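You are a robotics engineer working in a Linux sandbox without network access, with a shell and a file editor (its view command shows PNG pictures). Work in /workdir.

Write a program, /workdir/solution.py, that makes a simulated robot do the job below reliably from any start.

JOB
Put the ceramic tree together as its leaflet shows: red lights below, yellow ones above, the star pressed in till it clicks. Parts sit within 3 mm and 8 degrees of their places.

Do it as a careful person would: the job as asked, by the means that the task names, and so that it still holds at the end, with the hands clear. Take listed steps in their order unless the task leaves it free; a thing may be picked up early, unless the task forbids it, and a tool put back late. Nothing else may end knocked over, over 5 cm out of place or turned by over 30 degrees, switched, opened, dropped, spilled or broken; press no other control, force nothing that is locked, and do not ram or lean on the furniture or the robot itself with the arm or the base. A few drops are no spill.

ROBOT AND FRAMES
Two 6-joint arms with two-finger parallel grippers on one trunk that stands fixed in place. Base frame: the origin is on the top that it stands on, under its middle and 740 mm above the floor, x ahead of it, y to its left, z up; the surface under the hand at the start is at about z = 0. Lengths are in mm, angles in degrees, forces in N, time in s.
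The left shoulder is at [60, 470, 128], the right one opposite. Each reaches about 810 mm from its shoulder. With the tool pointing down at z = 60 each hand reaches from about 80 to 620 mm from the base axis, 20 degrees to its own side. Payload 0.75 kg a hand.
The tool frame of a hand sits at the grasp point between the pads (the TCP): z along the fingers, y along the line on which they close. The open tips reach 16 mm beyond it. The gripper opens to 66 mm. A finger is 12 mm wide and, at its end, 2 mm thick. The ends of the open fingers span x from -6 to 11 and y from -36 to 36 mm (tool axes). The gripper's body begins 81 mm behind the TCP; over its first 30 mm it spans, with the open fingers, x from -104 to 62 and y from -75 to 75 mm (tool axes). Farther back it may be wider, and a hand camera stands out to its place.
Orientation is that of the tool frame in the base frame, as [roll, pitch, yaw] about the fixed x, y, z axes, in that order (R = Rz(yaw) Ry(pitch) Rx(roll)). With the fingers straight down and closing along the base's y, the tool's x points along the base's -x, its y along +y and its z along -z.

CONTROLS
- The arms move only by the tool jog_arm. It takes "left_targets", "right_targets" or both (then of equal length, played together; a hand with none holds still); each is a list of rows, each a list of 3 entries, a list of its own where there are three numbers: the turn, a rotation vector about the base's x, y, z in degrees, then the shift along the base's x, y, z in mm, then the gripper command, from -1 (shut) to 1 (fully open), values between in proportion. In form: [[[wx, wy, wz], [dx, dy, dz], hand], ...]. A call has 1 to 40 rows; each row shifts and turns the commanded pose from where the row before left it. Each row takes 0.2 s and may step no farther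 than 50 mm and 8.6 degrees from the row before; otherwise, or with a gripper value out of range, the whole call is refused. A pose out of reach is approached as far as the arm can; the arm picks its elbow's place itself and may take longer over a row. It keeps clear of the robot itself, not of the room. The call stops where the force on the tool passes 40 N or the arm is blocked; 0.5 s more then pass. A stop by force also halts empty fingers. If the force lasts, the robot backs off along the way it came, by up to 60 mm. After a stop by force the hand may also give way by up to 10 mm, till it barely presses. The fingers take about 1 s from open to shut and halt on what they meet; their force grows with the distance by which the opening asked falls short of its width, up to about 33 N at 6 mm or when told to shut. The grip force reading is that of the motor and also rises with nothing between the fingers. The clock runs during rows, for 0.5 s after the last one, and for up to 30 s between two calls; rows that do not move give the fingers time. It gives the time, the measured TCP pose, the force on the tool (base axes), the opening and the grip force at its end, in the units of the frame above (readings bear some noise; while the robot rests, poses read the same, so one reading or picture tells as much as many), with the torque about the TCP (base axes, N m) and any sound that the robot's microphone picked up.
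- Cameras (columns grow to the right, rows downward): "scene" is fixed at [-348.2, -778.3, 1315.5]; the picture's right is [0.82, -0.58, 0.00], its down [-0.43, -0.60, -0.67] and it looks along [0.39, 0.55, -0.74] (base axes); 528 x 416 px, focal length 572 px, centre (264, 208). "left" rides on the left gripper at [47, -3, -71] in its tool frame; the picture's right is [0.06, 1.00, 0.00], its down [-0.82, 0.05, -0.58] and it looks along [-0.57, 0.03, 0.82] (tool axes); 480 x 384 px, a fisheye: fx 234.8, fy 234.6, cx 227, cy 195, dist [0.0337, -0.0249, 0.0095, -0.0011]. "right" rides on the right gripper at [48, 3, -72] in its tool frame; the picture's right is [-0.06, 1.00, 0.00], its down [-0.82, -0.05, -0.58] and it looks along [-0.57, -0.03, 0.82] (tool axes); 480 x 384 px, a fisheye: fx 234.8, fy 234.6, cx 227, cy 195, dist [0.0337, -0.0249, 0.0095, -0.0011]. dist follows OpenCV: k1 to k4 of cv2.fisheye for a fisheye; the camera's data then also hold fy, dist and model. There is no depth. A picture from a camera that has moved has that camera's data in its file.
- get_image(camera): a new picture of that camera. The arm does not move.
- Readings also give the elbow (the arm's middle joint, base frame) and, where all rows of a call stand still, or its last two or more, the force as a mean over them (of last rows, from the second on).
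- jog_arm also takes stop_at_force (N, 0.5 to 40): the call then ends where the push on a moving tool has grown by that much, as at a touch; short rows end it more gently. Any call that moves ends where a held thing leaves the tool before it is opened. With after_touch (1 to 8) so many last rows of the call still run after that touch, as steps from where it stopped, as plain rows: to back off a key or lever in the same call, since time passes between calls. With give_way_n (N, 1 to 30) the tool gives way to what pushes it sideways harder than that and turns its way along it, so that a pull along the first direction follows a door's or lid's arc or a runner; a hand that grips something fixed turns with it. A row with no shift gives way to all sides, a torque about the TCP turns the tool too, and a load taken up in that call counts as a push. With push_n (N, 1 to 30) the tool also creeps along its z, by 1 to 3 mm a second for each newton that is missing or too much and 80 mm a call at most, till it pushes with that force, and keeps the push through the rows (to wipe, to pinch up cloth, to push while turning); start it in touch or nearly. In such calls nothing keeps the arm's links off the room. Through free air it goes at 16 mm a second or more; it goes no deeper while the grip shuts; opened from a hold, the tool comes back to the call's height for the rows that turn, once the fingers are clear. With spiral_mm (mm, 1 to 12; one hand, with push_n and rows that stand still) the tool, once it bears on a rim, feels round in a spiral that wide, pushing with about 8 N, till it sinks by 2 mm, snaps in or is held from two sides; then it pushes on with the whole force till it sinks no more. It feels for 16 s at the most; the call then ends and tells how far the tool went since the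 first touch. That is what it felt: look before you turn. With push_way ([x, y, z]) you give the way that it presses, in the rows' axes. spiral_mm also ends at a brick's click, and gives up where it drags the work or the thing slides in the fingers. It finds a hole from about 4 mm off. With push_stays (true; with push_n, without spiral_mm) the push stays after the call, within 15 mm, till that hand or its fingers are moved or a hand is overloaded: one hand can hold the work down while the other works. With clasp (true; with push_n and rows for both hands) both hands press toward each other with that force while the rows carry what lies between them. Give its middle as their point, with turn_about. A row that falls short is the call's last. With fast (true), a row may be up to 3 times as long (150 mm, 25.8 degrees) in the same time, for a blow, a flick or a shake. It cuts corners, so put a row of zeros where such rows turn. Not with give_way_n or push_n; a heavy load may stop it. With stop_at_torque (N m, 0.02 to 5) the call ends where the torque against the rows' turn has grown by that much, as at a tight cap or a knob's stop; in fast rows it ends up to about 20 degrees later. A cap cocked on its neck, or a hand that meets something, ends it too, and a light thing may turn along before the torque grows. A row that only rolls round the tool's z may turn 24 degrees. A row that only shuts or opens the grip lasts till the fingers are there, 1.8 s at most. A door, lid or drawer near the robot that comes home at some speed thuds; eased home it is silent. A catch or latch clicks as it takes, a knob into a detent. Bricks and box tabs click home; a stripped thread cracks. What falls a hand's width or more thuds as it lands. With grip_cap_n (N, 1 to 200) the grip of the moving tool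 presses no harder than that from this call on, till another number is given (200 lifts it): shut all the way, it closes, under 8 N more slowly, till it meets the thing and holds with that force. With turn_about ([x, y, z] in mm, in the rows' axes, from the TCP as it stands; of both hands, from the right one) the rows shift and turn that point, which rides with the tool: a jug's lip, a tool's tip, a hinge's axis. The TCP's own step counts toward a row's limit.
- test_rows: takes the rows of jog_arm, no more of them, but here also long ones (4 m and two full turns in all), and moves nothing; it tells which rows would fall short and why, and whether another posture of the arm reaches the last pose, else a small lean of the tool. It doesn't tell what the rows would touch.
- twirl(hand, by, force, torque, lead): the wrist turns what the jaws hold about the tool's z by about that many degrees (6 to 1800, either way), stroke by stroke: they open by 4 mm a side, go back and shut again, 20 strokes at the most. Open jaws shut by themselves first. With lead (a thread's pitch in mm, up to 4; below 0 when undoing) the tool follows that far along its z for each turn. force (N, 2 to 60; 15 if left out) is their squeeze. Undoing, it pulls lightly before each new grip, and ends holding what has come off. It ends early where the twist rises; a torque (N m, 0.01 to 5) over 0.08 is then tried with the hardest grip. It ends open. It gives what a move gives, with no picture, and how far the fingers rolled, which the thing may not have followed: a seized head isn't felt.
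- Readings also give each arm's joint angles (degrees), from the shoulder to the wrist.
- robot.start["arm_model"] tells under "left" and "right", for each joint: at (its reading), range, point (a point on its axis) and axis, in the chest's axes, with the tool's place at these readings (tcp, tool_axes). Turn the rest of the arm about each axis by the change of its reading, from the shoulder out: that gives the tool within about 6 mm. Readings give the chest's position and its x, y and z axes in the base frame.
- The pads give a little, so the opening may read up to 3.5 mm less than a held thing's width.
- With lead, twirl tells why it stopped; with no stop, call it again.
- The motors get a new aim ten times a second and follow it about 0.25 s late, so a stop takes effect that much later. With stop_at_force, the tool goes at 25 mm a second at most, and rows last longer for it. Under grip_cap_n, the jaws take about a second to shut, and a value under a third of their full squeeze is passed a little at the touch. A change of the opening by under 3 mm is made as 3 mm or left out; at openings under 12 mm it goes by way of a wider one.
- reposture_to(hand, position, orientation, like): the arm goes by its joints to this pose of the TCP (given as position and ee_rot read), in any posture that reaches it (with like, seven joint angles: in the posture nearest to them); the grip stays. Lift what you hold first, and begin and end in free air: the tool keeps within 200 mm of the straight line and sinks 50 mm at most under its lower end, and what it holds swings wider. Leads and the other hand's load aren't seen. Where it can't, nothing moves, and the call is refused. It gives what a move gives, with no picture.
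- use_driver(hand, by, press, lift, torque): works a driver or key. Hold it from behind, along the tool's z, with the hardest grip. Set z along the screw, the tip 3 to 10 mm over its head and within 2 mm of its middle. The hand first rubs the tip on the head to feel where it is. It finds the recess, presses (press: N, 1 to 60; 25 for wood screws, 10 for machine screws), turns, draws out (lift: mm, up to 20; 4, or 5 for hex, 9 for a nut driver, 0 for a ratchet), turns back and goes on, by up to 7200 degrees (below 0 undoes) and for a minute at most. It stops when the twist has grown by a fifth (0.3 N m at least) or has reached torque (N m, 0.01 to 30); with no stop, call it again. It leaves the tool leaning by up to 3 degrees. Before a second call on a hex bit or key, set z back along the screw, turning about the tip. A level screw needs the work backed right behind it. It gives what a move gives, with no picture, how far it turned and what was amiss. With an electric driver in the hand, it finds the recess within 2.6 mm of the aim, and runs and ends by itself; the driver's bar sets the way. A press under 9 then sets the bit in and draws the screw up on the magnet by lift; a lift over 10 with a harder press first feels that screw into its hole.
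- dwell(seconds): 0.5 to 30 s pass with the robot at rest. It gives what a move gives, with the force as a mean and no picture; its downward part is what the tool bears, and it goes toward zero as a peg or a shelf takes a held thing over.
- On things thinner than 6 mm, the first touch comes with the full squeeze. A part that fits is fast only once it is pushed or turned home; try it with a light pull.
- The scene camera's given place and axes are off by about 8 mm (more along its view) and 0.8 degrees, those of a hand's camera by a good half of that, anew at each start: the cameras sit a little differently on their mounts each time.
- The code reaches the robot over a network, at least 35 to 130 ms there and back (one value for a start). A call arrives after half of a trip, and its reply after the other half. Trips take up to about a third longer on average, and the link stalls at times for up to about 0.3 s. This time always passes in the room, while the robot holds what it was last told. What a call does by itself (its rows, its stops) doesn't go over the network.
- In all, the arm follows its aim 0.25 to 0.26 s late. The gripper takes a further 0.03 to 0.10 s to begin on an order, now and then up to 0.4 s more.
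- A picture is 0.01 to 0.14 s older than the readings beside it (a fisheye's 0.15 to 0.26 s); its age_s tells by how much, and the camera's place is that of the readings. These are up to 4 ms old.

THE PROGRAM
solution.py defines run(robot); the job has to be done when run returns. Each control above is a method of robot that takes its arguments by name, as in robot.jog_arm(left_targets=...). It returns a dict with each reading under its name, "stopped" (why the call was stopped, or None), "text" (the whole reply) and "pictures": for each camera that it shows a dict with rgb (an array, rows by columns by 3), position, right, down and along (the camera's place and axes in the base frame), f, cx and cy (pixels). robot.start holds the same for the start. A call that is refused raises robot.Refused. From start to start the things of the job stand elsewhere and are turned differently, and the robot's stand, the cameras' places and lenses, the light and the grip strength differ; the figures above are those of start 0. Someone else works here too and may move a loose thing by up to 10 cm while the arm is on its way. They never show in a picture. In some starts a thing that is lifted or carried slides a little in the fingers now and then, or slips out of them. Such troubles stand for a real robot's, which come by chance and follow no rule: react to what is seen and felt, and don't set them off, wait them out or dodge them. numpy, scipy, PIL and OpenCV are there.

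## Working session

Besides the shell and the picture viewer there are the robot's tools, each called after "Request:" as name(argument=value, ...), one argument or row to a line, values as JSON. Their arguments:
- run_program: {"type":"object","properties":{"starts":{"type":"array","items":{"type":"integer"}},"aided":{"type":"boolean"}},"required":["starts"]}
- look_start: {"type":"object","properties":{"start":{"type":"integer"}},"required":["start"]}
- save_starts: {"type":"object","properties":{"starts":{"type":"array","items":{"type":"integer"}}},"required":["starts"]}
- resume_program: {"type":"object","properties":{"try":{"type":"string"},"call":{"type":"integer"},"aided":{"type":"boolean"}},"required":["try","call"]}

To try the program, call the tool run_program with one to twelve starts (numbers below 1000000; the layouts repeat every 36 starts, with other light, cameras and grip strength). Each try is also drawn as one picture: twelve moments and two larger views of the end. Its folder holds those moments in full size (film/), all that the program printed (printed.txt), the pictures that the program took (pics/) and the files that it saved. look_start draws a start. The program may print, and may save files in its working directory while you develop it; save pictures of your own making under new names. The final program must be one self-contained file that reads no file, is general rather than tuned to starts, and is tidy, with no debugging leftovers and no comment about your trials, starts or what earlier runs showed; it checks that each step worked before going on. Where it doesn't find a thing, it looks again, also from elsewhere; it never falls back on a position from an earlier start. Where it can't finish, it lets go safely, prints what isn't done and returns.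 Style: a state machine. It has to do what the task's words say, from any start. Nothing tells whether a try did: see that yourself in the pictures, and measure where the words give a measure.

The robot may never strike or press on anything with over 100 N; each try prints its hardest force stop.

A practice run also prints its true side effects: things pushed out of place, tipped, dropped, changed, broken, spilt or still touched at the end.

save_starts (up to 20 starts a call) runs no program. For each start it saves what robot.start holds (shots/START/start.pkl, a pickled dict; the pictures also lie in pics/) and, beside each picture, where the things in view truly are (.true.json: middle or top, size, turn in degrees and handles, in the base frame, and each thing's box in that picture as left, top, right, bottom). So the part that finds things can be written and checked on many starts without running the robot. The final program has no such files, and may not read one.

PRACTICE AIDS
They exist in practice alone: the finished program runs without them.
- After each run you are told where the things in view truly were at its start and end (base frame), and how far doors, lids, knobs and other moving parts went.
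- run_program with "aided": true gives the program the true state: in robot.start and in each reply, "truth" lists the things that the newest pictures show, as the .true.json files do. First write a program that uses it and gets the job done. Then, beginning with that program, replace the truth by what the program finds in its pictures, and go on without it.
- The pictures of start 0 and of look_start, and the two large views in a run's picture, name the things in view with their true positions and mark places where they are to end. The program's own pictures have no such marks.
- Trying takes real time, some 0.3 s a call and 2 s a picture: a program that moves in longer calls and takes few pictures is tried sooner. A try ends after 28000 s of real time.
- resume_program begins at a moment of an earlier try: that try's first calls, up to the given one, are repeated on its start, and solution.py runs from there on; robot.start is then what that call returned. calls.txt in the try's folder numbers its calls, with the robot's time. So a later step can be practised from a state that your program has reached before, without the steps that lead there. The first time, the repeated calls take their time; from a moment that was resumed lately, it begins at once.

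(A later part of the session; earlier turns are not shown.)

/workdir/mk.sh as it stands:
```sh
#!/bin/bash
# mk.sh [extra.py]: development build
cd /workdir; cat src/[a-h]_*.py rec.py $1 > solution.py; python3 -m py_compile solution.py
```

Request:
run_program(
  starts=[200,201,202,203,204,205,206,207,208,209,210,211],
)

```text
start 200: the program ran to its end; ended at 392 s after 140 calls; force stops 0; side effects: none; picture: runs/038_start200/film.png
truly, at the start (base frame, mm): tree base middle [296.0, 383.0, 26.0], turned 105.0 degrees; large tree tier middle [183.0, 657.0, 33.0], turned 33.0 degrees; red peg light middle [411.0, 324.0, 19.0], turned 115.0 degrees; red peg light middle [111.0, 252.0, 19.0], turned 35.0 degrees; red peg light middle [186.0, 394.0, 19.0], turned 44.0 degrees; red peg light middle [275.0, -43.0, 19.0], turned -106.0 degrees; medium tree tier middle [404.0, 159.0, 31.0], turned -20.0 degrees; yellow peg light middle [468.0, 440.0, 19.0], turned -50.0 degrees; yellow peg light middle [202.0, 255.0, 19.0], turned 52.0 degrees; yellow peg light middle [384.0, 38.0, 19.0], turned 15.0 degrees; small tree tier middle [433.0, 528.0, 30.0], turned -72.0 degrees; star middle [319.0, -17.0, 6.0], turned 126.0 degrees; clock back middle [315.0, -380.0, 28.0], turned -90.0 degrees; clock dial middle [395.0, -615.0, 7.0], turned -115.0 degrees; clock leaflet middle [624.0, -410.0, 133.0], turned -90.0 degrees; tree leaflet middle [624.0, 330.0, 133.0], turned -90.0 degrees
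truly, at the end (base frame, mm): tree base middle [296.0, 383.0, 26.0], turned 105.0 degrees; large tree tier middle [183.0, 657.0, 33.0], turned 33.0 degrees; red peg light middle [111.0, 252.0, 19.0], turned 35.0 degrees; red peg light middle [275.0, -43.0, 19.0], turned -106.0 degrees; medium tree tier middle [404.0, 159.0, 31.0], turned -20.0 degrees; yellow peg light middle [57.0, 274.0, 19.0], turned 50.0 degrees; yellow peg light middle [468.0, 440.0, 19.0], turned -50.0 degrees; yellow peg light middle [202.0, 255.0, 19.0], turned 52.0 degrees; yellow peg light middle [384.0, 38.0, 19.0], turned 15.0 degrees; small tree tier middle [433.0, 528.0, 30.0], turned -72.0 degrees; star middle [319.0, -17.0, 6.0], turned 126.0 degrees; clock back middle [315.0, -380.0, 28.0], turned -90.0 degrees; clock dial middle [395.0, -615.0, 7.0], turned -115.0 degrees; clock leaflet middle [624.0, -410.0, 133.0], turned -90.0 degrees; tree leaflet middle [624.0, 330.0, 133.0], turned -90.0 degrees
large tier: no hand can bring it to its place
large tier: no hand can bring it to its place
large tier: no hand can bring it to its place
large tier: no hand can bring it to its place
large tier: no hand can bring it to its place
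large tier: no hand can bring it to its place
large tier: no hand can bring it to its place
large tier: no hand can bring it to its place
large tier: no hand can bring it to its place
large tier: no hand can bring it to its place
large tier: no hand can bring it to its place
large tier: no hand can bring it to its place
large tier: no hand can bring it to its place
large tier: no hand can bring it to its place
Not done: large tier not in place, red light not in place, red light not in place, red light not in place, red light not in place, medium tier not in place, yellow light not in place, yellow light not in place, yellow light not in place, yellow light not in place, small tier not in place, star not in place, star not pressed in.

start 201: the program ran to its end; ended at 1292 s after 693 calls; force stops 6, the hardest at 48 N; side effects: none; picture: runs/038_start201/film.png
truly, at the start (base frame, mm): tree base middle [176.0, 136.0, 26.0], turned -47.0 degrees; large tree tier middle [289.0, 369.0, 33.0], turned -103.0 degrees; red peg light middle [371.0, 193.0, 19.0], turned -44.0 degrees; red peg light middle [314.0, 149.0, 19.0], turned 172.0 degrees; red peg light middle [426.0, 158.0, 19.0], turned -170.0 degrees; red peg light middle [432.0, -171.0, 19.0], turned 169.0 degrees; medium tree tier middle [429.0, 7.0, 31.0], turned 3.0 degrees; yellow peg light middle [326.0, 100.0, 19.0], turned -154.0 degrees; yellow peg light middle [363.0, -126.0, 19.0], turned 98.0 degrees; yellow peg light middle [202.0, -228.0, 19.0], turned 49.0 degrees; yellow peg light middle [475.0, 133.0, 19.0], turned -60.0 degrees; small tree tier middle [496.0, 251.0, 30.0], turned 126.0 degrees; star middle [214.0, -84.0, 6.0], turned -85.0 degrees; peg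 block middle [290.0, -75.0, 8.0], turned -90.0 degrees; long brown ray middle [286.0, -316.0, 14.0], turned 88.0 degrees; long brown ray middle [379.0, -316.0, 14.0], turned 90.0 degrees
truly, at the end (base frame, mm): large tree tier middle [177.0, 136.0, 69.0], turned 133.0 degrees; medium tree tier middle [177.0, 137.0, 117.0], turned -46.0 degrees; small tree tier middle [176.0, 137.0, 162.0], turned 133.0 degrees; star middle [232.0, -105.0, 6.0], turned -10.0 degrees; clock back middle [366.0, -580.0, 28.0], turned -90.0 degrees; short teal ray middle [332.0, -330.0, 14.0], turned 88.0 degrees; long brown ray middle [286.0, -316.0, 14.0], turned 88.0 degrees; long brown ray middle [379.0, -316.0, 14.0], turned 90.0 degrees; short teal ray middle [426.0, -330.0, 14.0], turned 90.0 degrees; ray rest middle [400.0, -325.0, 5.0], turned -90.0 degrees; long brown ray middle [473.0, -316.0, 14.0], turned 92.0 degrees; short teal ray middle [520.0, -330.0, 14.0], turned 92.0 degrees; clock leaflet middle [674.0, -610.0, 133.0], turned -90.0 degrees
star: the right arm stopped: stopped in row 5 (right hand): the held thing left the tool; the commanded pose is now the measured one
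the star has slipped out of the fingers
star: the right arm stopped: stopped in row 2 (right hand): the force on the tool passed its limit at 45 N (the readings are from after the stop); the commanded pose is now the measured one
star: the right arm stopped: stopped in row 2 (right hand): the force on the tool passed its limit at 44 N (the readings are from after the stop); the commanded pose is now the measured one
star: the left arm falls short by 9 mm
star: the right arm stopped: stopped in row 2 (right hand): the force on the tool passed its limit at 47 N (the readings are from after the stop); the commanded pose is now the measured one
star: the left arm falls short by 9 mm
star: the left arm falls short by 9 mm
star: the right arm stopped: stopped in row 2 (right hand): the force on the tool passed its limit at 44 N (the readings are from after the stop); the commanded pose is now the measured one
star: the star is not where it was
star: the left arm falls short by 9 mm
star: the fingers met something on the way down
star: the right arm stopped: stopped in row 2 (right hand): the force on the tool passed its limit at 46 N (the readings are from after the stop); the commanded pose is now the measured one
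star: the right arm stopped: stopped in row 2 (right hand): the force on the tool passed its limit at 48 N (the readings are from after the stop); the commanded pose is now the measured one
star: the left arm falls short by 8 mm
Not done: star not in place, star not pressed in.

start 202: the program ran to its end; ended at 1049 s after 576 calls; force stops 0; side effects: none; picture: runs/038_start202/film.png
truly, at the start (base frame, mm): tree base middle [262.0, 144.0, 26.0], turned 84.0 degrees; large tree tier middle [269.0, 416.0, 33.0], turned 118.0 degrees; red peg light middle [142.0, 169.0, 19.0], turned -136.0 degrees; red peg light middle [219.0, 257.0, 19.0], turned 100.0 degrees; red peg light middle [272.0, 41.0, 19.0], turned 145.0 degrees; red peg light middle [172.0, 25.0, 19.0], turned -81.0 degrees; medium tree tier middle [369.0, -161.0, 31.0], turned -25.0 degrees; yellow peg light middle [11.0, -170.0, 19.0], turned -55.0 degrees; yellow peg light middle [218.0, -123.0, 25.0], turned 85.0 degrees; yellow peg light middle [141.0, 94.0, 19.0], turned -144.0 degrees; yellow peg light middle [236.0, -267.0, 19.0], turned 101.0 degrees; small tree tier middle [393.0, 146.0, 30.0], turned -78.0 degrees; star middle [336.0, -36.0, 6.0], turned 91.0 degrees; peg block middle [199.0, -131.0, 8.0], turned -90.0 degrees; tree leaflet middle [574.0, 80.0, 133.0], turned -90.0 degrees; long brown ray middle [279.0, -366.0, 14.0], turned 90.0 degrees
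truly, at the end (base frame, mm): tree base middle [262.0, 144.0, 26.0], turned 84.0 degrees; large tree tier middle [262.0, 143.0, 69.0], turned 84.0 degrees; red peg light middle [270.0, 222.0, 72.0], turned 141.0 degrees; red peg light middle [183.0, 152.0, 72.0], turned 173.0 degrees; red peg light middle [254.0, 65.0, 72.0], turned 145.0 degrees; red peg light middle [340.0, 135.0, 72.0], turned -137.0 degrees; medium tree tier middle [262.0, 144.0, 117.0], turned 85.0 degrees; yellow peg light middle [296.0, 103.0, 122.0], turned -78.0 degrees; yellow peg light middle [228.0, 184.0, 122.0], turned 112.0 degrees; yellow peg light middle [303.0, 177.0, 122.0], turned 61.0 degrees; yellow peg light middle [222.0, 110.0, 122.0], turned -142.0 degrees; small tree tier middle [262.0, 144.0, 162.0], turned 175.0 degrees; star middle [262.0, 144.0, 211.0], turned 175.0 degrees; short teal ray middle [326.0, -380.0, 14.0], turned 90.0 degrees; long brown ray middle [279.0, -366.0, 14.0], turned 90.0 degrees; short teal ray middle [232.0, -380.0, 14.0], turned 88.0 degrees
The tree is put together.

start 203: the program ran to its end; ended at 1002 s after 574 calls; force stops 0; side effects: none; picture: runs/038_start203/film.png
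truly, at the start (base frame, mm): tree base middle [351.0, 133.0, 26.0], turned -78.0 degrees; large tree tier middle [272.0, 329.0, 33.0], turned 176.0 degrees; red peg light middle [482.0, 116.0, 19.0], turned -131.0 degrees; red peg light middle [129.0, -225.0, 19.0], turned 84.0 degrees; red peg light middle [213.0, 186.0, 19.0], turned -27.0 degrees; red peg light middle [361.0, -2.0, 19.0], turned -97.0 degrees; medium tree tier middle [471.0, -90.0, 31.0], turned 34.0 degrees; yellow peg light middle [498.0, -250.0, 19.0], turned -47.0 degrees; yellow peg light middle [489.0, 154.0, 19.0], turned 79.0 degrees; yellow peg light middle [93.0, -39.0, 19.0], turned -120.0 degrees; yellow peg light middle [146.0, 91.0, 19.0], turned -19.0 degrees; small tree tier middle [489.0, 282.0, 30.0], turned -126.0 degrees; star middle [223.0, 115.0, 6.0], turned 132.0 degrees; peg block middle [290.0, -125.0, 8.0], turned -90.0 degrees; long brown ray middle [286.0, -366.0, 14.0], turned 88.0 degrees; long brown ray middle [379.0, -366.0, 14.0], turned 90.0 degrees
truly, at the end (base frame, mm): tree base middle [351.0, 133.0, 26.0], turned -78.0 degrees; large tree tier middle [351.0, 134.0, 69.0], turned 101.0 degrees; red peg light middle [428.0, 148.0, 72.0], turned -163.0 degrees; red peg light middle [365.0, 56.0, 72.0], turned 48.0 degrees; red peg light middle [336.0, 211.0, 72.0], turned 87.0 degrees; medium tree tier middle [351.0, 134.0, 117.0], turned 11.0 degrees; yellow peg light middle [395.0, 104.0, 122.0], turned 62.0 degrees; yellow peg light middle [307.0, 163.0, 122.0], turned 34.0 degrees; yellow peg light middle [381.0, 177.0, 122.0], turned -100.0 degrees; small tree tier middle [351.0, 135.0, 162.0], turned 101.0 degrees; star middle [351.0, 135.0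, 211.0], turned 11.0 degrees; short teal ray middle [332.0, -380.0, 14.0], turned 88.0 degrees; long brown ray middle [286.0, -366.0, 14.0], turned 88.0 degrees; long brown ray middle [379.0, -366.0, 14.0], turned 90.0 degrees; clock back middle [366.0, -630.0, 28.0], turned -90.0 degrees; short teal ray middle [426.0, -380.0, 14.0], turned 90.0 degrees
The tree is put together.

start 204: the program ran to its end; ended at 944 s after 565 calls; force stops 0; side effects: none; picture: runs/038_start204/film.png
truly, at the start (base frame, mm): tree base middle [313.0, 174.0, 26.0], turned -114.0 degrees; large tree tier middle [372.0, 428.0, 33.0], turned 21.0 degrees; red peg light middle [433.0, 89.0, 19.0], turned -2.0 degrees; red peg light middle [155.0, 86.0, 19.0], turned -177.0 degrees; red peg light middle [390.0, -168.0, 19.0], turned -79.0 degrees; red peg light middle [387.0, -234.0, 19.0], turned 51.0 degrees; medium tree tier middle [455.0, -42.0, 31.0], turned -33.0 degrees; yellow peg light middle [496.0, 129.0, 19.0], turned -5.0 degrees; yellow peg light middle [162.0, 6.0, 19.0], turned -131.0 degrees; yellow peg light middle [103.0, -91.0, 19.0], turned 26.0 degrees; yellow peg light middle [185.0, 64.0, 19.0], turned 61.0 degrees; small tree tier middle [489.0, 233.0, 30.0], turned 24.0 degrees; star middle [108.0, 24.0, 6.0], turned -18.0 degrees; peg block middle [290.0, -125.0, 8.0], turned -90.0 degrees; long brown ray middle [379.0, -366.0, 14.0], turned 90.0 degrees; long brown ray middle [286.0, -366.0, 14.0], turned 88.0 degrees
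truly, at the end (base frame, mm): tree base middle [313.0, 174.0, 26.0], turned -114.0 degrees; large tree tier middle [313.0, 175.0, 69.0], turned 66.0 degrees; red peg light middle [385.0, 143.0, 72.0], turned -176.0 degrees; red peg light middle [345.0, 248.0, 72.0], turned 131.0 degrees; red peg light middle [241.0, 207.0, 72.0], turned -36.0 degrees; red peg light middle [281.0, 102.0, 72.0], turned 164.0 degrees; medium tree tier middle [313.0, 176.0, 117.0], turned -114.0 degrees; yellow peg light middle [263.0, 157.0, 122.0], turned -27.0 degrees; yellow peg light middle [362.0, 194.0, 122.0], turned -97.0 degrees; yellow peg light middle [294.0, 225.0, 122.0], turned 91.0 degrees; yellow peg light middle [331.0, 126.0, 122.0], turned -149.0 degrees; small tree tier middle [312.0, 176.0, 162.0], turned -25.0 degrees; star middle [312.0, 176.0, 211.0], turned 65.0 degrees; short teal ray middle [332.0, -380.0, 14.0], turned 88.0 degrees; long brown ray middle [286.0, -366.0, 14.0], turned 88.0 degrees; clock back middle [366.0, -630.0, 28.0], turned -90.0 degrees
red light: the stem missed the socket
The tree is put together.

start 205: the program ran to its end; ended at 915 s after 537 calls; force stops 0; side effects: none; picture: runs/038_start205/film.png
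truly, at the start (base frame, mm): tree base middle [262.0, 217.0, 26.0], turned -100.0 degrees; large tree tier middle [308.0, 564.0, 33.0], turned 97.0 degrees; red peg light middle [190.0, 387.0, 19.0], turned -90.0 degrees; red peg light middle [335.0, 19.0, 19.0], turned -21.0 degrees; red peg light middle [318.0, -52.0, 19.0], turned 114.0 degrees; red peg light middle [407.0, -7.0, 19.0], turned 124.0 degrees; medium tree tier middle [433.0, 100.0, 31.0], turned 101.0 degrees; yellow peg light middle [303.0, 76.0, 19.0], turned -78.0 degrees; yellow peg light middle [101.0, -48.0, 19.0], turned 44.0 degrees; yellow peg light middle [370.0, 239.0, 19.0], turned 22.0 degrees; yellow peg light middle [261.0, -102.0, 19.0], turned 167.0 degrees; small tree tier middle [454.0, 347.0, 30.0], turned 174.0 degrees; star middle [128.0, -132.0, 6.0], turned 141.0 degrees; peg block middle [240.0, 25.0, 8.0], turned -90.0 degrees; long brown ray middle [329.0, -216.0, 14.0], turned 90.0 degrees; short teal ray middle [376.0, -230.0, 14.0], turned 90.0 degrees
truly, at the end (base frame, mm): tree base middle [262.0, 217.0, 26.0], turned -100.0 degrees; large tree tier middle [262.0, 216.0, 69.0], turned -10.0 degrees; red peg light middle [340.0, 202.0, 72.0], turned 125.0 degrees; red peg light middle [185.0, 231.0, 72.0], turned 33.0 degrees; red peg light middle [248.0, 139.0, 72.0], turned 48.0 degrees; red peg light middle [277.0, 294.0, 72.0], turned -17.0 degrees; medium tree tier middle [262.0, 215.0, 117.0], turned 170.0 degrees; yellow peg light middle [306.0, 246.0, 122.0], turned -44.0 degrees; yellow peg light middle [232.0, 259.0, 122.0], turned 97.0 degrees; yellow peg light middle [219.0, 185.0, 122.0], turned -138.0 degrees; yellow peg light middle [293.0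, 172.0, 122.0], turned -21.0 degrees; small tree tier middle [262.0, 216.0, 162.0], turned 80.0 degrees; star middle [262.0, 216.0, 211.0], turned 79.0 degrees; clock back middle [315.0, -480.0, 28.0], turned -90.0 degrees; clock dial middle [395.0, -715.0, 7.0], turned -115.0 degrees; clock leaflet middle [624.0, -510.0, 133.0], turned -90.0 degrees
The tree is put together.

start 206: the program ran to its end; ended at 922 s after 548 calls; force stops 0; side effects: none; picture: runs/038_start206/film.png
truly, at the start (base frame, mm): tree base middle [346.0, 71.0, 26.0], turned -86.0 degrees; large tree tier middle [266.0, 359.0, 33.0], turned -14.0 degrees; red peg light middle [209.0, -66.0, 19.0], turned 126.0 degrees; red peg light middle [191.0, 162.0, 19.0], turned 6.0 degrees; red peg light middle [199.0, 11.0, 19.0], turned -1.0 degrees; red peg light middle [268.0, -258.0, 19.0], turned -75.0 degrees; medium tree tier middle [440.0, -146.0, 31.0], turned -162.0 degrees; yellow peg light middle [384.0, 191.0, 19.0], turned 88.0 degrees; yellow peg light middle [435.0, 172.0, 19.0], turned -179.0 degrees; yellow peg light middle [265.0, 187.0, 19.0], turned 160.0 degrees; yellow peg light middle [497.0, 111.0, 19.0], turned -159.0 degrees; small tree tier middle [459.0, 268.0, 30.0], turned -154.0 degrees; star middle [136.0, 57.0, 6.0], turned 71.0 degrees; peg block middle [290.0, -125.0, 8.0], turned -90.0 degrees; tree leaflet middle [669.0, 27.0, 133.0], turned -89.0 degrees; long brown ray middle [379.0, -366.0, 14.0], turned 90.0 degrees
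truly, at the end (base frame, mm): tree base middle [346.0, 71.0, 26.0], turned -86.0 degrees; large tree tier middle [346.0, 71.0, 69.0], turned -85.0 degrees; red peg light middle [352.0, -8.0, 72.0], turned 13.0 degrees; red peg light middle [339.0, 149.0, 72.0], turned -79.0 degrees; red peg light middle [424.0, 78.0, 72.0], turned 41.0 degrees; red peg light middle [267.0, 64.0, 72.0], turned 151.0 degrees; medium tree tier middle [345.0, 71.0, 117.0], turned -85.0 degrees; yellow peg light middle [386.0, 37.0, 122.0], turned -180.0 degrees; yellow peg light middle [379.0, 112.0, 122.0], turned -145.0 degrees; yellow peg light middle [304.0, 105.0, 122.0], turned 133.0 degrees; yellow peg light middle [311.0, 30.0, 122.0], turned -27.0 degrees; small tree tier middle [345.0, 72.0, 162.0], turned -175.0 degrees; star middle [345.0, 72.0, 211.0], turned 95.0 degrees; short teal ray middle [332.0, -380.0, 14.0], turned 88.0 degrees; long brown ray middle [285.0, -366.0, 14.0], turned 88.0 degrees; long brown ray middle [379.0, -366.0, 14.0], turned 90.0 degrees
red light: cannot tell how it lies in the fingers
The tree is put together.

start 207: the program ran to its end; ended at 922 s after 522 calls; force stops 0; side effects: none; picture: runs/038_start207/film.png
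truly, at the start (base frame, mm): tree base middle [198.0, 112.0, 26.0], turned -145.0 degrees; large tree tier middle [232.0, 330.0, 33.0], turned 167.0 degrees; red peg light middle [282.0, -244.0, 19.0], turned 152.0 degrees; red peg light middle [451.0, 139.0, 19.0], turned 148.0 degrees; red peg light middle [151.0, -30.0, 19.0], turned 133.0 degrees; red peg light middle [354.0, 160.0, 19.0], turned -96.0 degrees; medium tree tier middle [469.0, -92.0, 31.0], turned 23.0 degrees; yellow peg light middle [542.0, 131.0, 19.0], turned -62.0 degrees; yellow peg light middle [85.0, -85.0, 19.0], turned 35.0 degrees; yellow peg light middle [441.0, 17.0, 19.0], turned -150.0 degrees; yellow peg light middle [337.0, 36.0, 19.0], turned -55.0 degrees; small tree tier middle [506.0, 299.0, 30.0], turned 113.0 degrees; star middle [374.0, -60.0, 6.0], turned -115.0 degrees; peg block middle [299.0, -102.0, 8.0], turned -90.0 degrees; long brown ray middle [379.0, -366.0, 14.0], turned 90.0 degrees; long brown ray middle [285.0, -366.0, 14.0], turned 88.0 degrees
truly, at the end (base frame, mm): large tree tier middle [198.0, 112.0, 69.0], turned -55.0 degrees; red peg light middle [243.0, 47.0, 72.0], turned 174.0 degrees; red peg light middle [153.0, 176.0, 72.0], turned 87.0 degrees; red peg light middle [262.0, 157.0, 72.0], turned -175.0 degrees; red peg light middle [133.0, 67.0, 72.0], turned -60.0 degrees; medium tree tier middle [197.0, 111.0, 117.0], turned 35.0 degrees; yellow peg light middle [206.0, 163.0, 122.0], turned -167.0 degrees; yellow peg light middle [249.0, 102.0, 122.0], turned -23.0 degrees; yellow peg light middle [145.0, 121.0, 122.0], turned -61.0 degrees; yellow peg light middle [188.0, 59.0, 122.0], turned -51.0 degrees; small tree tier middle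 [197.0, 111.0, 162.0], turned 125.0 degrees; star middle [197.0, 111.0, 211.0], turned 35.0 degrees; short teal ray middle [332.0, -380.0, 14.0], turned 88.0 degrees; long brown ray middle [285.0, -366.0, 14.0], turned 88.0 degrees; clock back middle [365.0, -630.0, 28.0], turned -90.0 degrees; long brown ray middle [379.0, -366.0, 14.0], turned 90.0 degrees
star: it has swung in the fingers
The tree is put together.

start 208: the program ran to its end; ended at 1015 s after 584 calls; force stops 0; side effects: none; picture: runs/038_start208/film.png
truly, at the start (base frame, mm): tree base middle [319.0, 193.0, 26.0], turned 103.0 degrees; large tree tier middle [395.0, 459.0, 33.0], turned -86.0 degrees; red peg light middle [229.0, -104.0, 19.0], turned -20.0 degrees; red peg light middle [361.0, -160.0, 19.0], turned 14.0 degrees; red peg light middle [366.0, -218.0, 19.0], turned 67.0 degrees; red peg light middle [445.0, -21.0, 19.0], turned -57.0 degrees; medium tree tier middle [486.0, 80.0, 31.0], turned 80.0 degrees; yellow peg light middle [106.0, -73.0, 19.0], turned 69.0 degrees; yellow peg light middle [198.0, 233.0, 19.0], turned -40.0 degrees; yellow peg light middle [281.0, 54.0, 19.0], turned 83.0 degrees; yellow peg light middle [503.0, -24.0, 19.0], turned -134.0 degrees; small tree tier middle [471.0, 292.0, 30.0], turned 59.0 degrees; star middle [386.0, -34.0, 6.0], turned -14.0 degrees; peg block middle [290.0, -75.0, 8.0], turned -90.0 degrees; tree leaflet middle [674.0, 130.0, 133.0], turned -90.0 degrees; long brown ray middle [285.0, -316.0, 14.0], turned 88.0 degrees
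truly, at the end (base frame, mm): tree base middle [319.0, 193.0, 26.0], turned 103.0 degrees; large tree tier middle [320.0, 192.0, 69.0], turned -168.0 degrees; red peg light middle [397.0, 210.0, 72.0], turned -179.0 degrees; red peg light middle [243.0, 176.0, 72.0], turned 96.0 degrees; red peg light middle [303.0, 269.0, 72.0], turned -70.0 degrees; red peg light middle [337.0, 116.0, 72.0], turned -13.0 degrees; medium tree tier middle [319.0, 193.0, 117.0], turned -168.0 degrees; yellow peg light middle [364.0, 164.0, 122.0], turned 12.0 degrees; yellow peg light middle [348.0, 238.0, 122.0], turned -151.0 degrees; yellow peg light middle [275.0, 221.0, 122.0], turned -28.0 degrees; yellow peg light middle [291.0, 148.0, 122.0], turned -34.0 degrees; small tree tier middle [319.0, 193.0, 162.0], turned 12.0 degrees; star middle [319.0, 193.0, 211.0], turned -168.0 degrees; clock back middle [365.0, -580.0, 28.0], turned -90.0 degrees; short teal ray middle [332.0, -330.0, 14.0], turned 88.0 degrees; long brown ray middle [285.0, -316.0, 14.0], turned 88.0 degrees
red light: the stem missed the socket
The tree is put together.

start 209: the program ran to its end; ended at 846 s after 532 calls; force stops 0; side effects: none; picture: runs/038_start209/film.png
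truly, at the start (base frame, mm): tree base middle [266.0, 290.0, 26.0], turned 80.0 degrees; large tree tier middle [402.0, 575.0, 33.0], turned -49.0 degrees; red peg light middle [193.0, -6.0, 19.0], turned -176.0 degrees; red peg light middle [519.0, 185.0, 19.0], turned 132.0 degrees; red peg light middle [141.0, 115.0, 19.0], turned 6.0 degrees; red peg light middle [208.0, 58.0, 19.0], turned -26.0 degrees; medium tree tier middle [465.0, 74.0, 31.0], turned -159.0 degrees; yellow peg light middle [463.0, 223.0, 19.0], turned -128.0 degrees; yellow peg light middle [268.0, 152.0, 19.0], turned 34.0 degrees; yellow peg light middle [320.0, 162.0, 19.0], turned 69.0 degrees; yellow peg light middle [387.0, -32.0, 19.0], turned 56.0 degrees; small tree tier middle [417.0, 349.0, 30.0], turned -15.0 degrees; star middle [443.0, -99.0, 6.0], turned 145.0 degrees; peg block middle [290.0, 25.0, 8.0], turned -90.0 degrees; long brown ray middle [379.0, -216.0, 14.0], turned 90.0 degrees; long brown ray middle [285.0, -216.0, 14.0], turned 88.0 degrees
truly, at the end (base frame, mm): tree base middle [266.0, 289.0, 26.0], turned 80.0 degrees; large tree tier middle [265.0, 289.0, 69.0], turned -100.0 degrees; red peg light middle [188.0, 303.0, 72.0], turned -171.0 degrees; red peg light middle [251.0, 211.0, 72.0], turned -160.0 degrees; red peg light middle [343.0, 276.0, 72.0], turned 11.0 degrees; red peg light middle [279.0, 366.0, 72.0], turned -126.0 degrees; medium tree tier middle [265.0, 288.0, 117.0], turned -100.0 degrees; yellow peg light middle [222.0, 258.0, 122.0], turned -157.0 degrees; yellow peg light middle [307.0, 319.0, 122.0], turned 171.0 degrees; yellow peg light middle [295.0, 245.0, 122.0], turned 130.0 degrees; yellow peg light middle [234.0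, 331.0, 122.0], turned 18.0 degrees; small tree tier middle [264.0, 289.0, 162.0], turned -10.0 degrees; star middle [264.0, 289.0, 211.0], turned -9.0 degrees; clock back middle [365.0, -480.0, 28.0], turned -90.0 degrees; short teal ray middle [332.0, -230.0, 14.0], turned 88.0 degrees; clock dial middle [445.0, -715.0, 7.0], turned -115.0 degrees
The tree is put together.

start 210: the program ran to its end; ended at 476 s after 213 calls; force stops 10, the hardest at 53 N; side effects: none; picture: runs/038_start210/film.png
truly, at the start (base frame, mm): tree base middle [236.0, 205.0, 26.0], turned -133.0 degrees; large tree tier middle [311.0, 472.0, 33.0], turned -150.0 degrees; red peg light middle [157.0, 24.0, 19.0], turned -21.0 degrees; red peg light middle [408.0, -94.0, 19.0], turned 14.0 degrees; red peg light middle [161.0, 73.0, 19.0], turned -155.0 degrees; red peg light middle [336.0, 25.0, 19.0], turned 15.0 degrees; medium tree tier middle [438.0, 40.0, 31.0], turned -109.0 degrees; yellow peg light middle [379.0, 187.0, 19.0], turned 111.0 degrees; yellow peg light middle [266.0, 87.0, 19.0], turned -151.0 degrees; yellow peg light middle [410.0, -136.0, 19.0], turned -172.0 degrees; yellow peg light middle [501.0, 202.0, 19.0], turned -33.0 degrees; small tree tier middle [488.0, 281.0, 30.0], turned -29.0 degrees; star middle [187.0, -183.0, 6.0], turned -17.0 degrees; long brown ray middle [285.0, -266.0, 14.0], turned 88.0 degrees; short teal ray middle [332.0, -280.0, 14.0], turned 88.0 degrees; long brown ray middle [379.0, -266.0, 14.0], turned 90.0 degrees
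truly, at the end (base frame, mm): tree base middle [236.0, 205.0, 26.0], turned -133.0 degrees; large tree tier middle [322.0, 473.0, 33.0], turned -150.0 degrees; red peg light middle [157.0, 24.0, 19.0], turned -21.0 degrees; red peg light middle [408.0, -94.0, 19.0], turned 14.0 degrees; red peg light middle [161.0, 73.0, 19.0], turned -155.0 degrees; red peg light middle [336.0, 25.0, 19.0], turned 15.0 degrees; medium tree tier middle [438.0, 40.0, 31.0], turned -109.0 degrees; yellow peg light middle [379.0, 187.0, 19.0], turned 111.0 degrees; yellow peg light middle [266.0, 87.0, 19.0], turned -151.0 degrees; yellow peg light middle [410.0, -136.0, 19.0], turned -172.0 degrees; yellow peg light middle [501.0, 202.0, 19.0], turned -33.0 degrees; small tree tier middle [488.0, 281.0, 30.0], turned -29.0 degrees; star middle [187.0, -183.0, 6.0], turned -17.0 degrees; clock back middle [365.0, -530.0, 28.0], turned -90.0 degrees; short teal ray middle [332.0, -280.0, 14.0], turned 88.0 degrees; long brown ray middle [285.0, -266.0, 14.0], turned 88.0 degrees
the left arm stopped: stopped in row 2 (left hand): the force on the tool passed its limit at 49 N (the readings are from after the stop); the commanded pose is now the measured one
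large tier: the left arm stopped: stopped in row 2 (left hand): the force on the tool passed its limit at 42 N (the readings are from after the stop); the commanded pose is now the measured one
large tier: the left arm stopped: stopped in row 2 (left hand): the force on the tool passed its limit at 46 N (the readings are from after the stop); the commanded pose is now the measured one
large tier: the left arm stopped: stopped in row 2 (left hand): the force on the tool passed its limit at 48 N (the readings are from after the stop); the commanded pose is now the measured one
large tier: the large tier is not where it was
large tier: the large tier is not where it was
large tier: the left arm stopped: stopped in row 2 (left hand): the force on the tool passed its limit at 40 N (the readings are from after the stop); the commanded pose is now the measured one
large tier: the left arm stopped: stopped in row 2 (left hand): the force on the tool passed its limit at 40 N (the readings are from after the stop); the commanded pose is now the measured one
large tier: the left arm stopped: stopped in row 2 (left hand): the force on the tool passed its limit at 44 N (the readings are from after the stop); the commanded pose is now the measured one
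large tier: the left arm stopped: stopped in row 2 (left hand): the force on the tool passed its limit at 53 N (the readings are from after the stop); the commanded pose is now the measured one
large tier: the fingers met something on the way down
large tier: the left arm stopped: stopped in row 2 (left hand): the force on the tool passed its limit at 41 N (the readings are from after the stop); the commanded pose is now the measured one
large tier: the large tier is not where it was
large tier: the large tier is not where it was
large tier: the left arm stopped: stopped in row 2 (left hand): the force on the tool passed its limit at 45 N (the readings are from after the stop); the commanded pose is now the measured one
Not done: large tier not in place, red light not in place, red light not in place, red light not in place, red light not in place, medium tier not in place, yellow light not in place, yellow light not in place, yellow light not in place, yellow light not in place, small tier not in place, star not in place, star not pressed in.

start 211: the program ran to its end; ended at 957 s after 548 calls; force stops 0; side effects: none; picture: runs/038_start211/film.png
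truly, at the start (base frame, mm): tree base middle [377.0, 267.0, 26.0], turned -85.0 degrees; large tree tier middle [245.0, 630.0, 33.0], turned -9.0 degrees; red peg light middle [211.0, 61.0, 19.0], turned 155.0 degrees; red peg light middle [205.0, 6.0, 19.0], turned 75.0 degrees; red peg light middle [228.0, 220.0, 19.0], turned 111.0 degrees; red peg light middle [552.0, 282.0, 19.0], turned 87.0 degrees; medium tree tier middle [434.0, 55.0, 31.0], turned -113.0 degrees; yellow peg light middle [236.0, 301.0, 19.0], turned -38.0 degrees; yellow peg light middle [504.0, 320.0, 19.0], turned 100.0 degrees; yellow peg light middle [514.0, 198.0, 19.0], turned -22.0 degrees; yellow peg light middle [184.0, 363.0, 19.0], turned -141.0 degrees; small tree tier middle [422.0, 480.0, 30.0], turned 124.0 degrees; star middle [143.0, 231.0, 6.0], turned -117.0 degrees; clock back middle [365.0, -430.0, 28.0], turned -90.0 degrees; clock dial middle [445.0, -665.0, 7.0], turned -115.0 degrees; clock leaflet middle [674.0, -460.0, 133.0], turned -90.0 degrees
truly, at the end (base frame, mm): tree base middle [377.0, 267.0, 26.0], turned -85.0 degrees; large tree tier middle [377.0, 267.0, 69.0], turned -85.0 degrees; red peg light middle [371.0, 346.0, 72.0], turned 96.0 degrees; red peg light middle [455.0, 274.0, 72.0], turned 156.0 degrees; red peg light middle [383.0, 188.0, 72.0], turned -22.0 degrees; medium tree tier middle [377.0, 268.0, 117.0], turned 5.0 degrees; yellow peg light middle [411.0, 308.0, 122.0], turned 59.0 degrees; yellow peg light middle [418.0, 233.0, 122.0], turned 27.0 degrees; yellow peg light middle [337.0, 302.0, 122.0], turned -148.0 degrees; small tree tier middle [378.0, 268.0, 162.0], turned 5.0 degrees; star middle [378.0, 268.0, 211.0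], turned 6.0 degrees; clock back middle [365.0, -430.0, 28.0], turned -90.0 degrees; clock dial middle [445.0, -665.0, 7.0], turned -115.0 degrees; clock leaflet middle [674.0, -460.0, 133.0], turned -90.0 degrees; short teal ray middle [332.0, -180.0, 14.0], turned 88.0 degrees; long brown ray middle [285.0, -166.0, 14.0], turned 88.0 degrees
The tree is put together.
```

```bash
cd /workdir && ls runs/038_start210 runs/038_start210/pics | head -30 && head -c 3000 runs/038_start210/calls.txt; cat runs/038_start210/printed.txt | head -5 | cut -c1-200
```

```text
runs/038_start210:
calls.txt
film
film.png
pics
printed.txt
solution.py

runs/038_start210/pics:
000_left.json
000_left.png
000_right.json
000_right.png
000_scene.json
000_scene.png
004_left.json
004_left.png
006_left.json
006_left.png
009_left.json
009_left.png
011_left.json
011_left.png
015_left.json
015_left.png
018_left.json
018_left.png
023_right.json
023_right.png
027_right.json
1 5.5 s jog_arm
2 7.3 s jog_arm
3 7.4 s get_image
4 9.9 s jog_arm
5 10.0 s get_image
6 18.7 s jog_arm
7 18.8 s get_image
8 23.4 s jog_arm
9 23.6 s get_image
10 32.2 s jog_arm
11 35.5 s jog_arm
12 35.6 s get_image
13 38.2 s jog_arm
14 38.4 s get_image
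15 41.3 s jog_arm
16 49.9 s jog_arm
17 51.4 s jog_arm
18 51.5 s get_image
19 60.2 s jog_arm
20 61.6 s jog_arm
21 61.7 s get_image
22 64.2 s jog_arm
23 64.3 s get_image
24 69.3 s jog_arm
25 69.5 s get_image
26 82.2 s jog_arm
27 89.3 s jog_arm
28 89.4 s get_image
29 96.5 s jog_arm
30 96.6 s get_image
31 100.2 s jog_arm
32 100.3 s get_image
33 101.8 s jog_arm
34 102.8 s jog_arm
35 103.8 s jog_arm
36 104.8 s jog_arm
37 105.9 s jog_arm
38 106.9 s jog_arm
39 107.9 s jog_arm
40 108.8 s jog_arm
41 110.2 s jog_arm
42 111.6 s jog_arm
43 114.6 s jog_arm
44 114.7 s get_image
45 123.4 s jog_arm
46 130.7 s jog_arm
47 130.8 s get_image
48 132.2 s jog_arm
49 133.7 s jog_arm
50 134.7 s jog_arm
51 135.7 s jog_arm
52 136.8 s jog_arm
53 138.0 s jog_arm
54 139.4 s jog_arm
55 140.8 s jog_arm
56 144.0 s jog_arm
57 144.1 s get_image
58 151.6 s jog_arm
59 151.7 s get_image
60 153.2 s jog_arm
61 154.6 s jog_arm
62 155.7 s jog_arm
63 156.7 s jog_arm
64 157.7 s jog_arm
65 158.7 s jog_arm
66 159.8 s jog_arm
67 160.9 s jog_arm
68 162.3 s jog_arm
69 163.7 s jog_arm
70 169.6 s jog_arm
71 169.8 s get_image
72 178.5 s jog_arm
73 178.6 s get_image
74 180.1 s jog_arm
75 181.1 s jog_arm
76 182.1 s jog_arm
77 183.6 s jog_arm
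78 184.6 s jog_arm
79 185.6 s jog_arm
80 186.6 s jog_arm
81 188.1 s jog_arm
82 189.5 s jog_arm
83 192.4 s jog_arm
84 192.5 s get_image
85 197.2 s jog_arm
86 197.3 s get_image
87 198.8 s jog_arm
88 200.0 s jog_arm
89 204.4 s jog_arm
90 204.5 s get_image
91 212.2 s jog_arm
92 212.3 s get_image
93 213.8 s jog_arm
94 215.1 s jog_arm
95 220.4 s jog_arm
96 220.5 s get_image
97 229.2 s jog_arm
98 231.5 s jog_arm
99 231.6 s get_image
100 233.1 s jog_arm
101 234.1 s jog_arm
102 235.1 s jog_arm
103 236.1 s jog_arm
104 237.2 s jog_arm
105 238.2 s jog_arm
106 239.5 s jog_arm
107 240.9 s jog_arm
108 242.3 s jog_arm
109 248.7 s jog_arm
110 248.8 s get_image
111 257.5 s jog_arm
112 261.6 s jog_arm
113 261.7 s get_image
114 263.2 s jog_arm
115 264.6 s jog_arm
116 265.6 s jog_arm
117 267.0 s jog_arm
118 268.1 s jog_arm
119 269.1 s jog_arm
120 270.1 s jog_arm
121 271.5 s jog_arm
122 272.9 s jog_arm
123 277.2 s jog_arm
124 277.4 s get_image
125 286.1 s jog_arm
126 289.3 s jog_arm
127 289.4 s get_image
128 290.9 s jog_arm
129 291.9 s jog_arm
130 293.0 s jog_arm
131 294.0 s jog_arm
132 295.0 s jog_arm
133 296.1 s jog_arm
134 297.1 s jog_arm
135 298.2 s jog_arm
136 299.6 s jog_arm
137 301.0 s jog_arm
138 304.0 s jog_arm
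139 304.1 s get_image
140 313.5 s jog_arm
141 315.3 s jog_arm
142 315.4 s get_image
143 316.9 s jog_arm
144 317.9 s jog_arm
145 319.0 s jog_arm
146 320.0 s jog_arm
147 321.0 s jog_arm
148 322.1 s jog_arm
149 323.2 s jog_arm
150 324.2 s jog_arm
151 325.6 s jog_arm
152 327.0 s jog_arm
153 330.0 s jog_arm
154 330.1 s get_imaglarge tier: the left arm stopped: stopped in row 2 (left hand): the force on the tool passed its limit at 49 N (the readings are from after the stop); the commanded pose is now the measured one
large tier: the left arm stopped: stopped in row 2 (left hand): the force on the tool passed its limit at 42 N (the readings are from after the stop); the commanded pose is now the measured one
large tier: the left arm stopped: stopped in row 2 (left hand): the force on the tool passed its limit at 46 N (the readings are from after the stop); the commanded pose is now the measured one
large tier: the left arm stopped: stopped in row 2 (left hand): the force on the tool passed its limit at 48 N (the readings are from after the stop); the commanded pose is now the measured one
large tier: the large tier is not where it was
```

View /workdir/runs/038_start210/film.png

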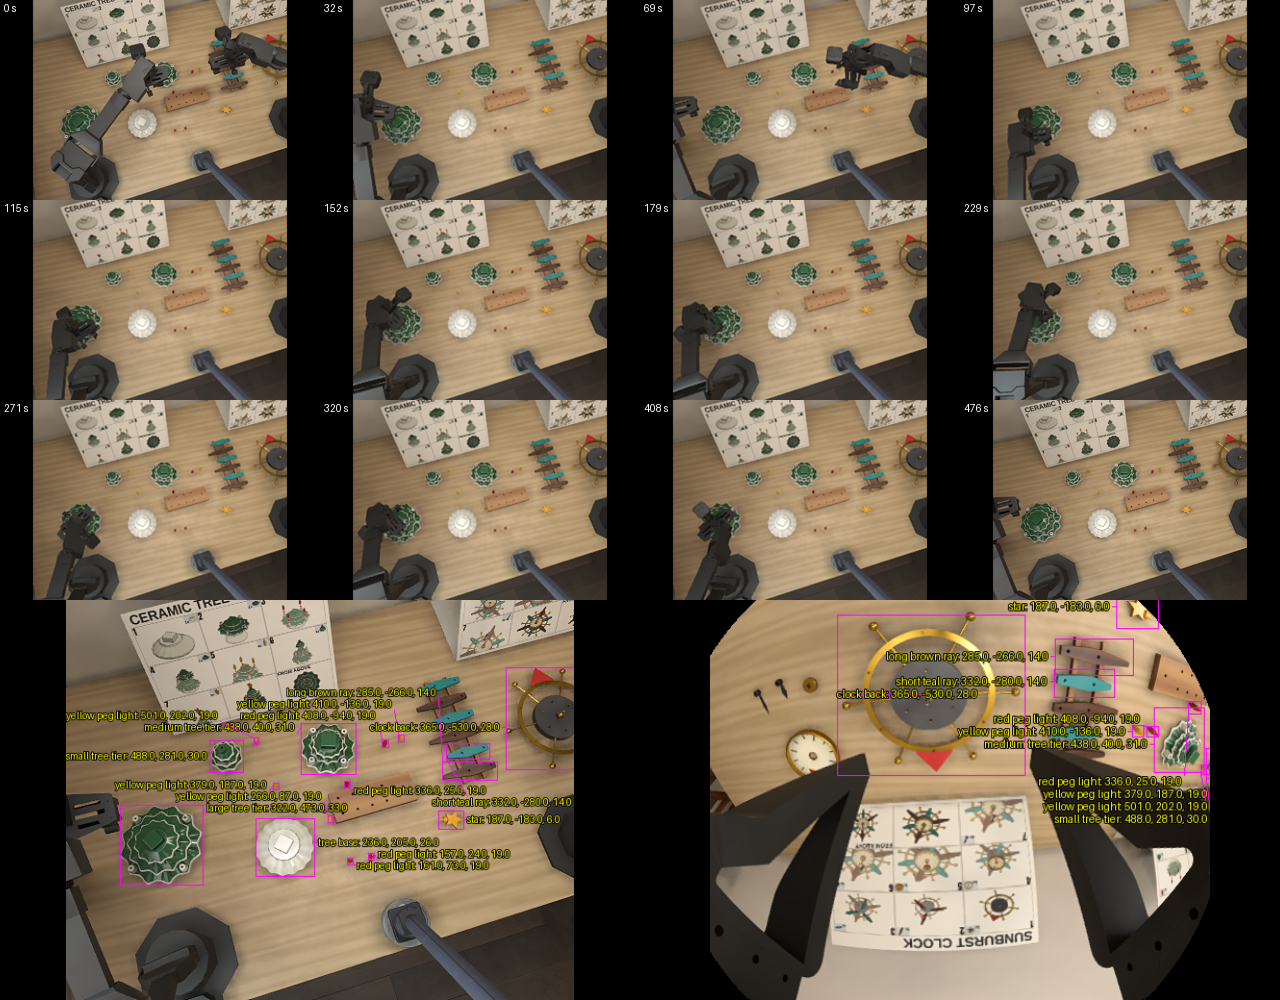

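```bash
cd /workdir && cp solution.py clean_v1.py && ./mk.sh
```

```text
(no output)
```

Request:
run_program(
  starts=[200,210,201],
  aided=true,
)

```text
start 200: the program ran to its end; ended at 1030 s after 576 calls; force stops 0; side effects: none; picture: runs/039_start200/film.png
truly, at the start (base frame, mm): tree base middle [296.0, 383.0, 26.0], turned 105.0 degrees; large tree tier middle [183.0, 657.0, 33.0], turned 33.0 degrees; red peg light middle [411.0, 324.0, 19.0], turned 115.0 degrees; red peg light middle [111.0, 252.0, 19.0], turned 35.0 degrees; red peg light middle [186.0, 394.0, 19.0], turned 44.0 degrees; red peg light middle [275.0, -43.0, 19.0], turned -106.0 degrees; medium tree tier middle [404.0, 159.0, 31.0], turned -20.0 degrees; yellow peg light middle [468.0, 440.0, 19.0], turned -50.0 degrees; yellow peg light middle [202.0, 255.0, 19.0], turned 52.0 degrees; yellow peg light middle [384.0, 38.0, 19.0], turned 15.0 degrees; small tree tier middle [433.0, 528.0, 30.0], turned -72.0 degrees; star middle [319.0, -17.0, 6.0], turned 126.0 degrees; clock back middle [315.0, -380.0, 28.0], turned -90.0 degrees; clock dial middle [395.0, -615.0, 7.0], turned -115.0 degrees; clock leaflet middle [624.0, -410.0, 133.0], turned -90.0 degrees; tree leaflet middle [624.0, 330.0, 133.0], turned -90.0 degrees
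truly, at the end (base frame, mm): large tree tier middle [296.0, 382.0, 69.0], turned -76.0 degrees; red peg light middle [277.0, 459.0, 72.0], turned -62.0 degrees; red peg light middle [315.0, 305.0, 72.0], turned -68.0 degrees; red peg light middle [372.0, 401.0, 72.0], turned -123.0 degrees; medium tree tier middle [296.0, 382.0, 117.0], turned 14.0 degrees; yellow peg light middle [342.0, 355.0, 122.0], turned -152.0 degrees; yellow peg light middle [323.0, 427.0, 122.0], turned -52.0 degrees; yellow peg light middle [251.0, 409.0, 122.0], turned 82.0 degrees; small tree tier middle [296.0, 382.0, 162.0], turned -166.0 degrees; star middle [296.0, 382.0, 211.0], turned 15.0 degrees; clock back middle [315.0, -380.0, 28.0], turned -90.0 degrees; clock dial middle [395.0, -615.0, 7.0], turned -115.0 degrees; clock leaflet middle [624.0, -410.0, 133.0], turned -90.0 degrees; tree leaflet middle [624.0, 330.0, 133.0], turned -90.0 degrees
red light: the stem missed the socket
The tree is put together.

start 210: the program ran to its end; ended at 1033 s after 557 calls; force stops 0; side effects: none; picture: runs/039_start210/film.png
truly, at the start (base frame, mm): tree base middle [236.0, 205.0, 26.0], turned -133.0 degrees; large tree tier middle [311.0, 472.0, 33.0], turned -150.0 degrees; red peg light middle [157.0, 24.0, 19.0], turned -21.0 degrees; red peg light middle [408.0, -94.0, 19.0], turned 14.0 degrees; red peg light middle [161.0, 73.0, 19.0], turned -155.0 degrees; red peg light middle [336.0, 25.0, 19.0], turned 15.0 degrees; medium tree tier middle [438.0, 40.0, 31.0], turned -109.0 degrees; yellow peg light middle [379.0, 187.0, 19.0], turned 111.0 degrees; yellow peg light middle [266.0, 87.0, 19.0], turned -151.0 degrees; yellow peg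 light middle [410.0, -136.0, 19.0], turned -172.0 degrees; yellow peg light middle [501.0, 202.0, 19.0], turned -33.0 degrees; small tree tier middle [488.0, 281.0, 30.0], turned -29.0 degrees; star middle [187.0, -183.0, 6.0], turned -17.0 degrees; long brown ray middle [285.0, -266.0, 14.0], turned 88.0 degrees; short teal ray middle [332.0, -280.0, 14.0], turned 88.0 degrees; long brown ray middle [379.0, -266.0, 14.0], turned 90.0 degrees
truly, at the end (base frame, mm): large tree tier middle [236.0, 206.0, 69.0], turned 137.0 degrees; red peg light middle [290.0, 263.0, 72.0], turned 69.0 degrees; red peg light middle [182.0, 148.0, 72.0], turned -11.0 degrees; red peg light middle [294.0, 151.0, 72.0], turned -116.0 degrees; red peg light middle [179.0, 259.0, 72.0], turned -46.0 degrees; medium tree tier middle [237.0, 206.0, 117.0], turned 136.0 degrees; yellow peg light middle [184.0, 206.0, 122.0], turned -83.0 degrees; yellow peg light middle [236.0, 259.0, 122.0], turned 40.0 degrees; yellow peg light middle [237.0, 153.0, 122.0], turned -7.0 degrees; yellow peg light middle [289.0, 206.0, 122.0], turned 65.0 degrees; small tree tier middle [237.0, 206.0, 162.0], turned -44.0 degrees; star middle [237.0, 206.0, 211.0], turned 136.0 degrees; clock back middle [365.0, -530.0, 28.0], turned -90.0 degrees; short teal ray middle [332.0, -280.0, 14.0], turned 88.0 degrees; long brown ray middle [285.0, -266.0, 14.0], turned 88.0 degrees; long brown ray middle [379.0, -266.0, 14.0], turned 90.0 degrees
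small tier: the left arm stopped: stopped in row 5 (left hand): the held thing left the tool; the commanded pose is now the measured one
the small tier has slipped out of the fingers
The tree is put together.

start 201: the program ran to its end; ended at 922 s after 534 calls; force stops 0; side effects: none; picture: runs/039_start201/film.png
truly, at the start (base frame, mm): tree base middle [176.0, 136.0, 26.0], turned -47.0 degrees; large tree tier middle [289.0, 369.0, 33.0], turned -103.0 degrees; red peg light middle [371.0, 193.0, 19.0], turned -44.0 degrees; red peg light middle [314.0, 149.0, 19.0], turned 172.0 degrees; red peg light middle [426.0, 158.0, 19.0], turned -170.0 degrees; red peg light middle [432.0, -171.0, 19.0], turned 169.0 degrees; medium tree tier middle [429.0, 7.0, 31.0], turned 3.0 degrees; yellow peg light middle [326.0, 100.0, 19.0], turned -154.0 degrees; yellow peg light middle [363.0, -126.0, 19.0], turned 98.0 degrees; yellow peg light middle [202.0, -228.0, 19.0], turned 49.0 degrees; yellow peg light middle [475.0, 133.0, 19.0], turned -60.0 degrees; small tree tier middle [496.0, 251.0, 30.0], turned 126.0 degrees; star middle [214.0, -84.0, 6.0], turned -85.0 degrees; peg block middle [290.0, -75.0, 8.0], turned -90.0 degrees; long brown ray middle [286.0, -316.0, 14.0], turned 88.0 degrees; long brown ray middle [379.0, -316.0, 14.0], turned 90.0 degrees
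truly, at the end (base frame, mm): large tree tier middle [176.0, 136.0, 69.0], turned 133.0 degrees; red peg light middle [235.0, 190.0, 72.0], turned 162.0 degrees; red peg light middle [230.0, 78.0, 72.0], turned -57.0 degrees; red peg light middle [119.0, 82.0, 72.0], turned -55.0 degrees; medium tree tier middle [176.0, 136.0, 117.0], turned -46.0 degrees; yellow peg light middle [229.0, 135.0, 122.0], turned -133.0 degrees; yellow peg light middle [123.0, 137.0, 122.0], turned -172.0 degrees; yellow peg light middle [175.0, 84.0, 122.0], turned -161.0 degrees; small tree tier middle [176.0, 136.0, 162.0], turned 44.0 degrees; star middle [176.0, 136.0, 211.0], turned -135.0 degrees; clock back middle [366.0, -580.0, 28.0], turned -90.0 degrees; short teal ray middle [332.0, -330.0, 14.0], turned 88.0 degrees; long brown ray middle [286.0, -316.0, 14.0], turned 88.0 degrees; long brown ray middle [379.0, -316.0, 14.0], turned 90.0 degrees; short teal ray middle [426.0, -330.0, 14.0], turned 90.0 degrees; ray rest middle [400.0, -325.0, 5.0], turned -90.0 degrees
The tree is put together.
```

```bash
cd /workdir && cat runs/038_start210/pics/004_left.json; echo; ls runs/038_start210/pics | grep png | tr '\n' ' '; echo; ls runs/038_start200/pics | grep png | tr '\n' ' '; echo; ls runs/038_start201/pics | grep png | wc -l; ls runs/039_start210/pics | head -12
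```

```text
{"position": [225.0, 166.4, 351.2], "right": [-0.0627, 0.998, -0.0021], "down": [0.7321, 0.0475, 0.6796], "along": [0.6784, 0.0411, -0.7335], "f": 234.8, "cx": 227.0, "cy": 195.0, "fy": 234.6, "dist": [0.0337, -0.0249, 0.0095, -0.0011], "model": "fisheye", "age_s": 0.192}
000_left.png 000_right.png 000_scene.png 004_left.png 006_left.png 009_left.png 011_left.png 015_left.png 018_left.png 023_right.png 027_right.png 029_right.png 032_right.png 037_left.png 040_left.png 042_left.png 057_left.png 062_left.png 073_left.png 076_left.png 090_left.png 092_left.png 105_left.png 107_left.png 112_left.png 115_left.png 119_left.png 123_left.png 135_left.png 139_left.png 151_left.png 155_left.png 168_left.png 171_left.png 184_left.png 189_left.png 204_left.png 207_left.png 218_left.png 221_left.png 225_left.png 227_left.png 232_left.png 236_left.png 
000_left.png 000_right.png 000_scene.png 004_left.png 006_left.png 009_left.png 011_left.png 015_left.png 018_left.png 023_right.png 027_right.png 029_right.png 032_right.png 037_left.png 039_left.png 042_left.png 044_left.png 047_left.png 049_left.png 052_left.png 057_left.png 062_left.png 067_left.png 069_left.png 082_left.png 084_left.png 101_left.png 107_left.png 112_left.png 118_left.png 124_left.png 129_left.png 135_left.png 141_left.png 146_left.png 152_left.png 156_left.png 162_left.png 167_left.png 
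140
000_left.json
000_left.png
000_right.json
000_right.png
000_scene.json
000_scene.png
004_left.json
004_left.png
006_left.json
006_left.png
009_left.json
009_left.png
```

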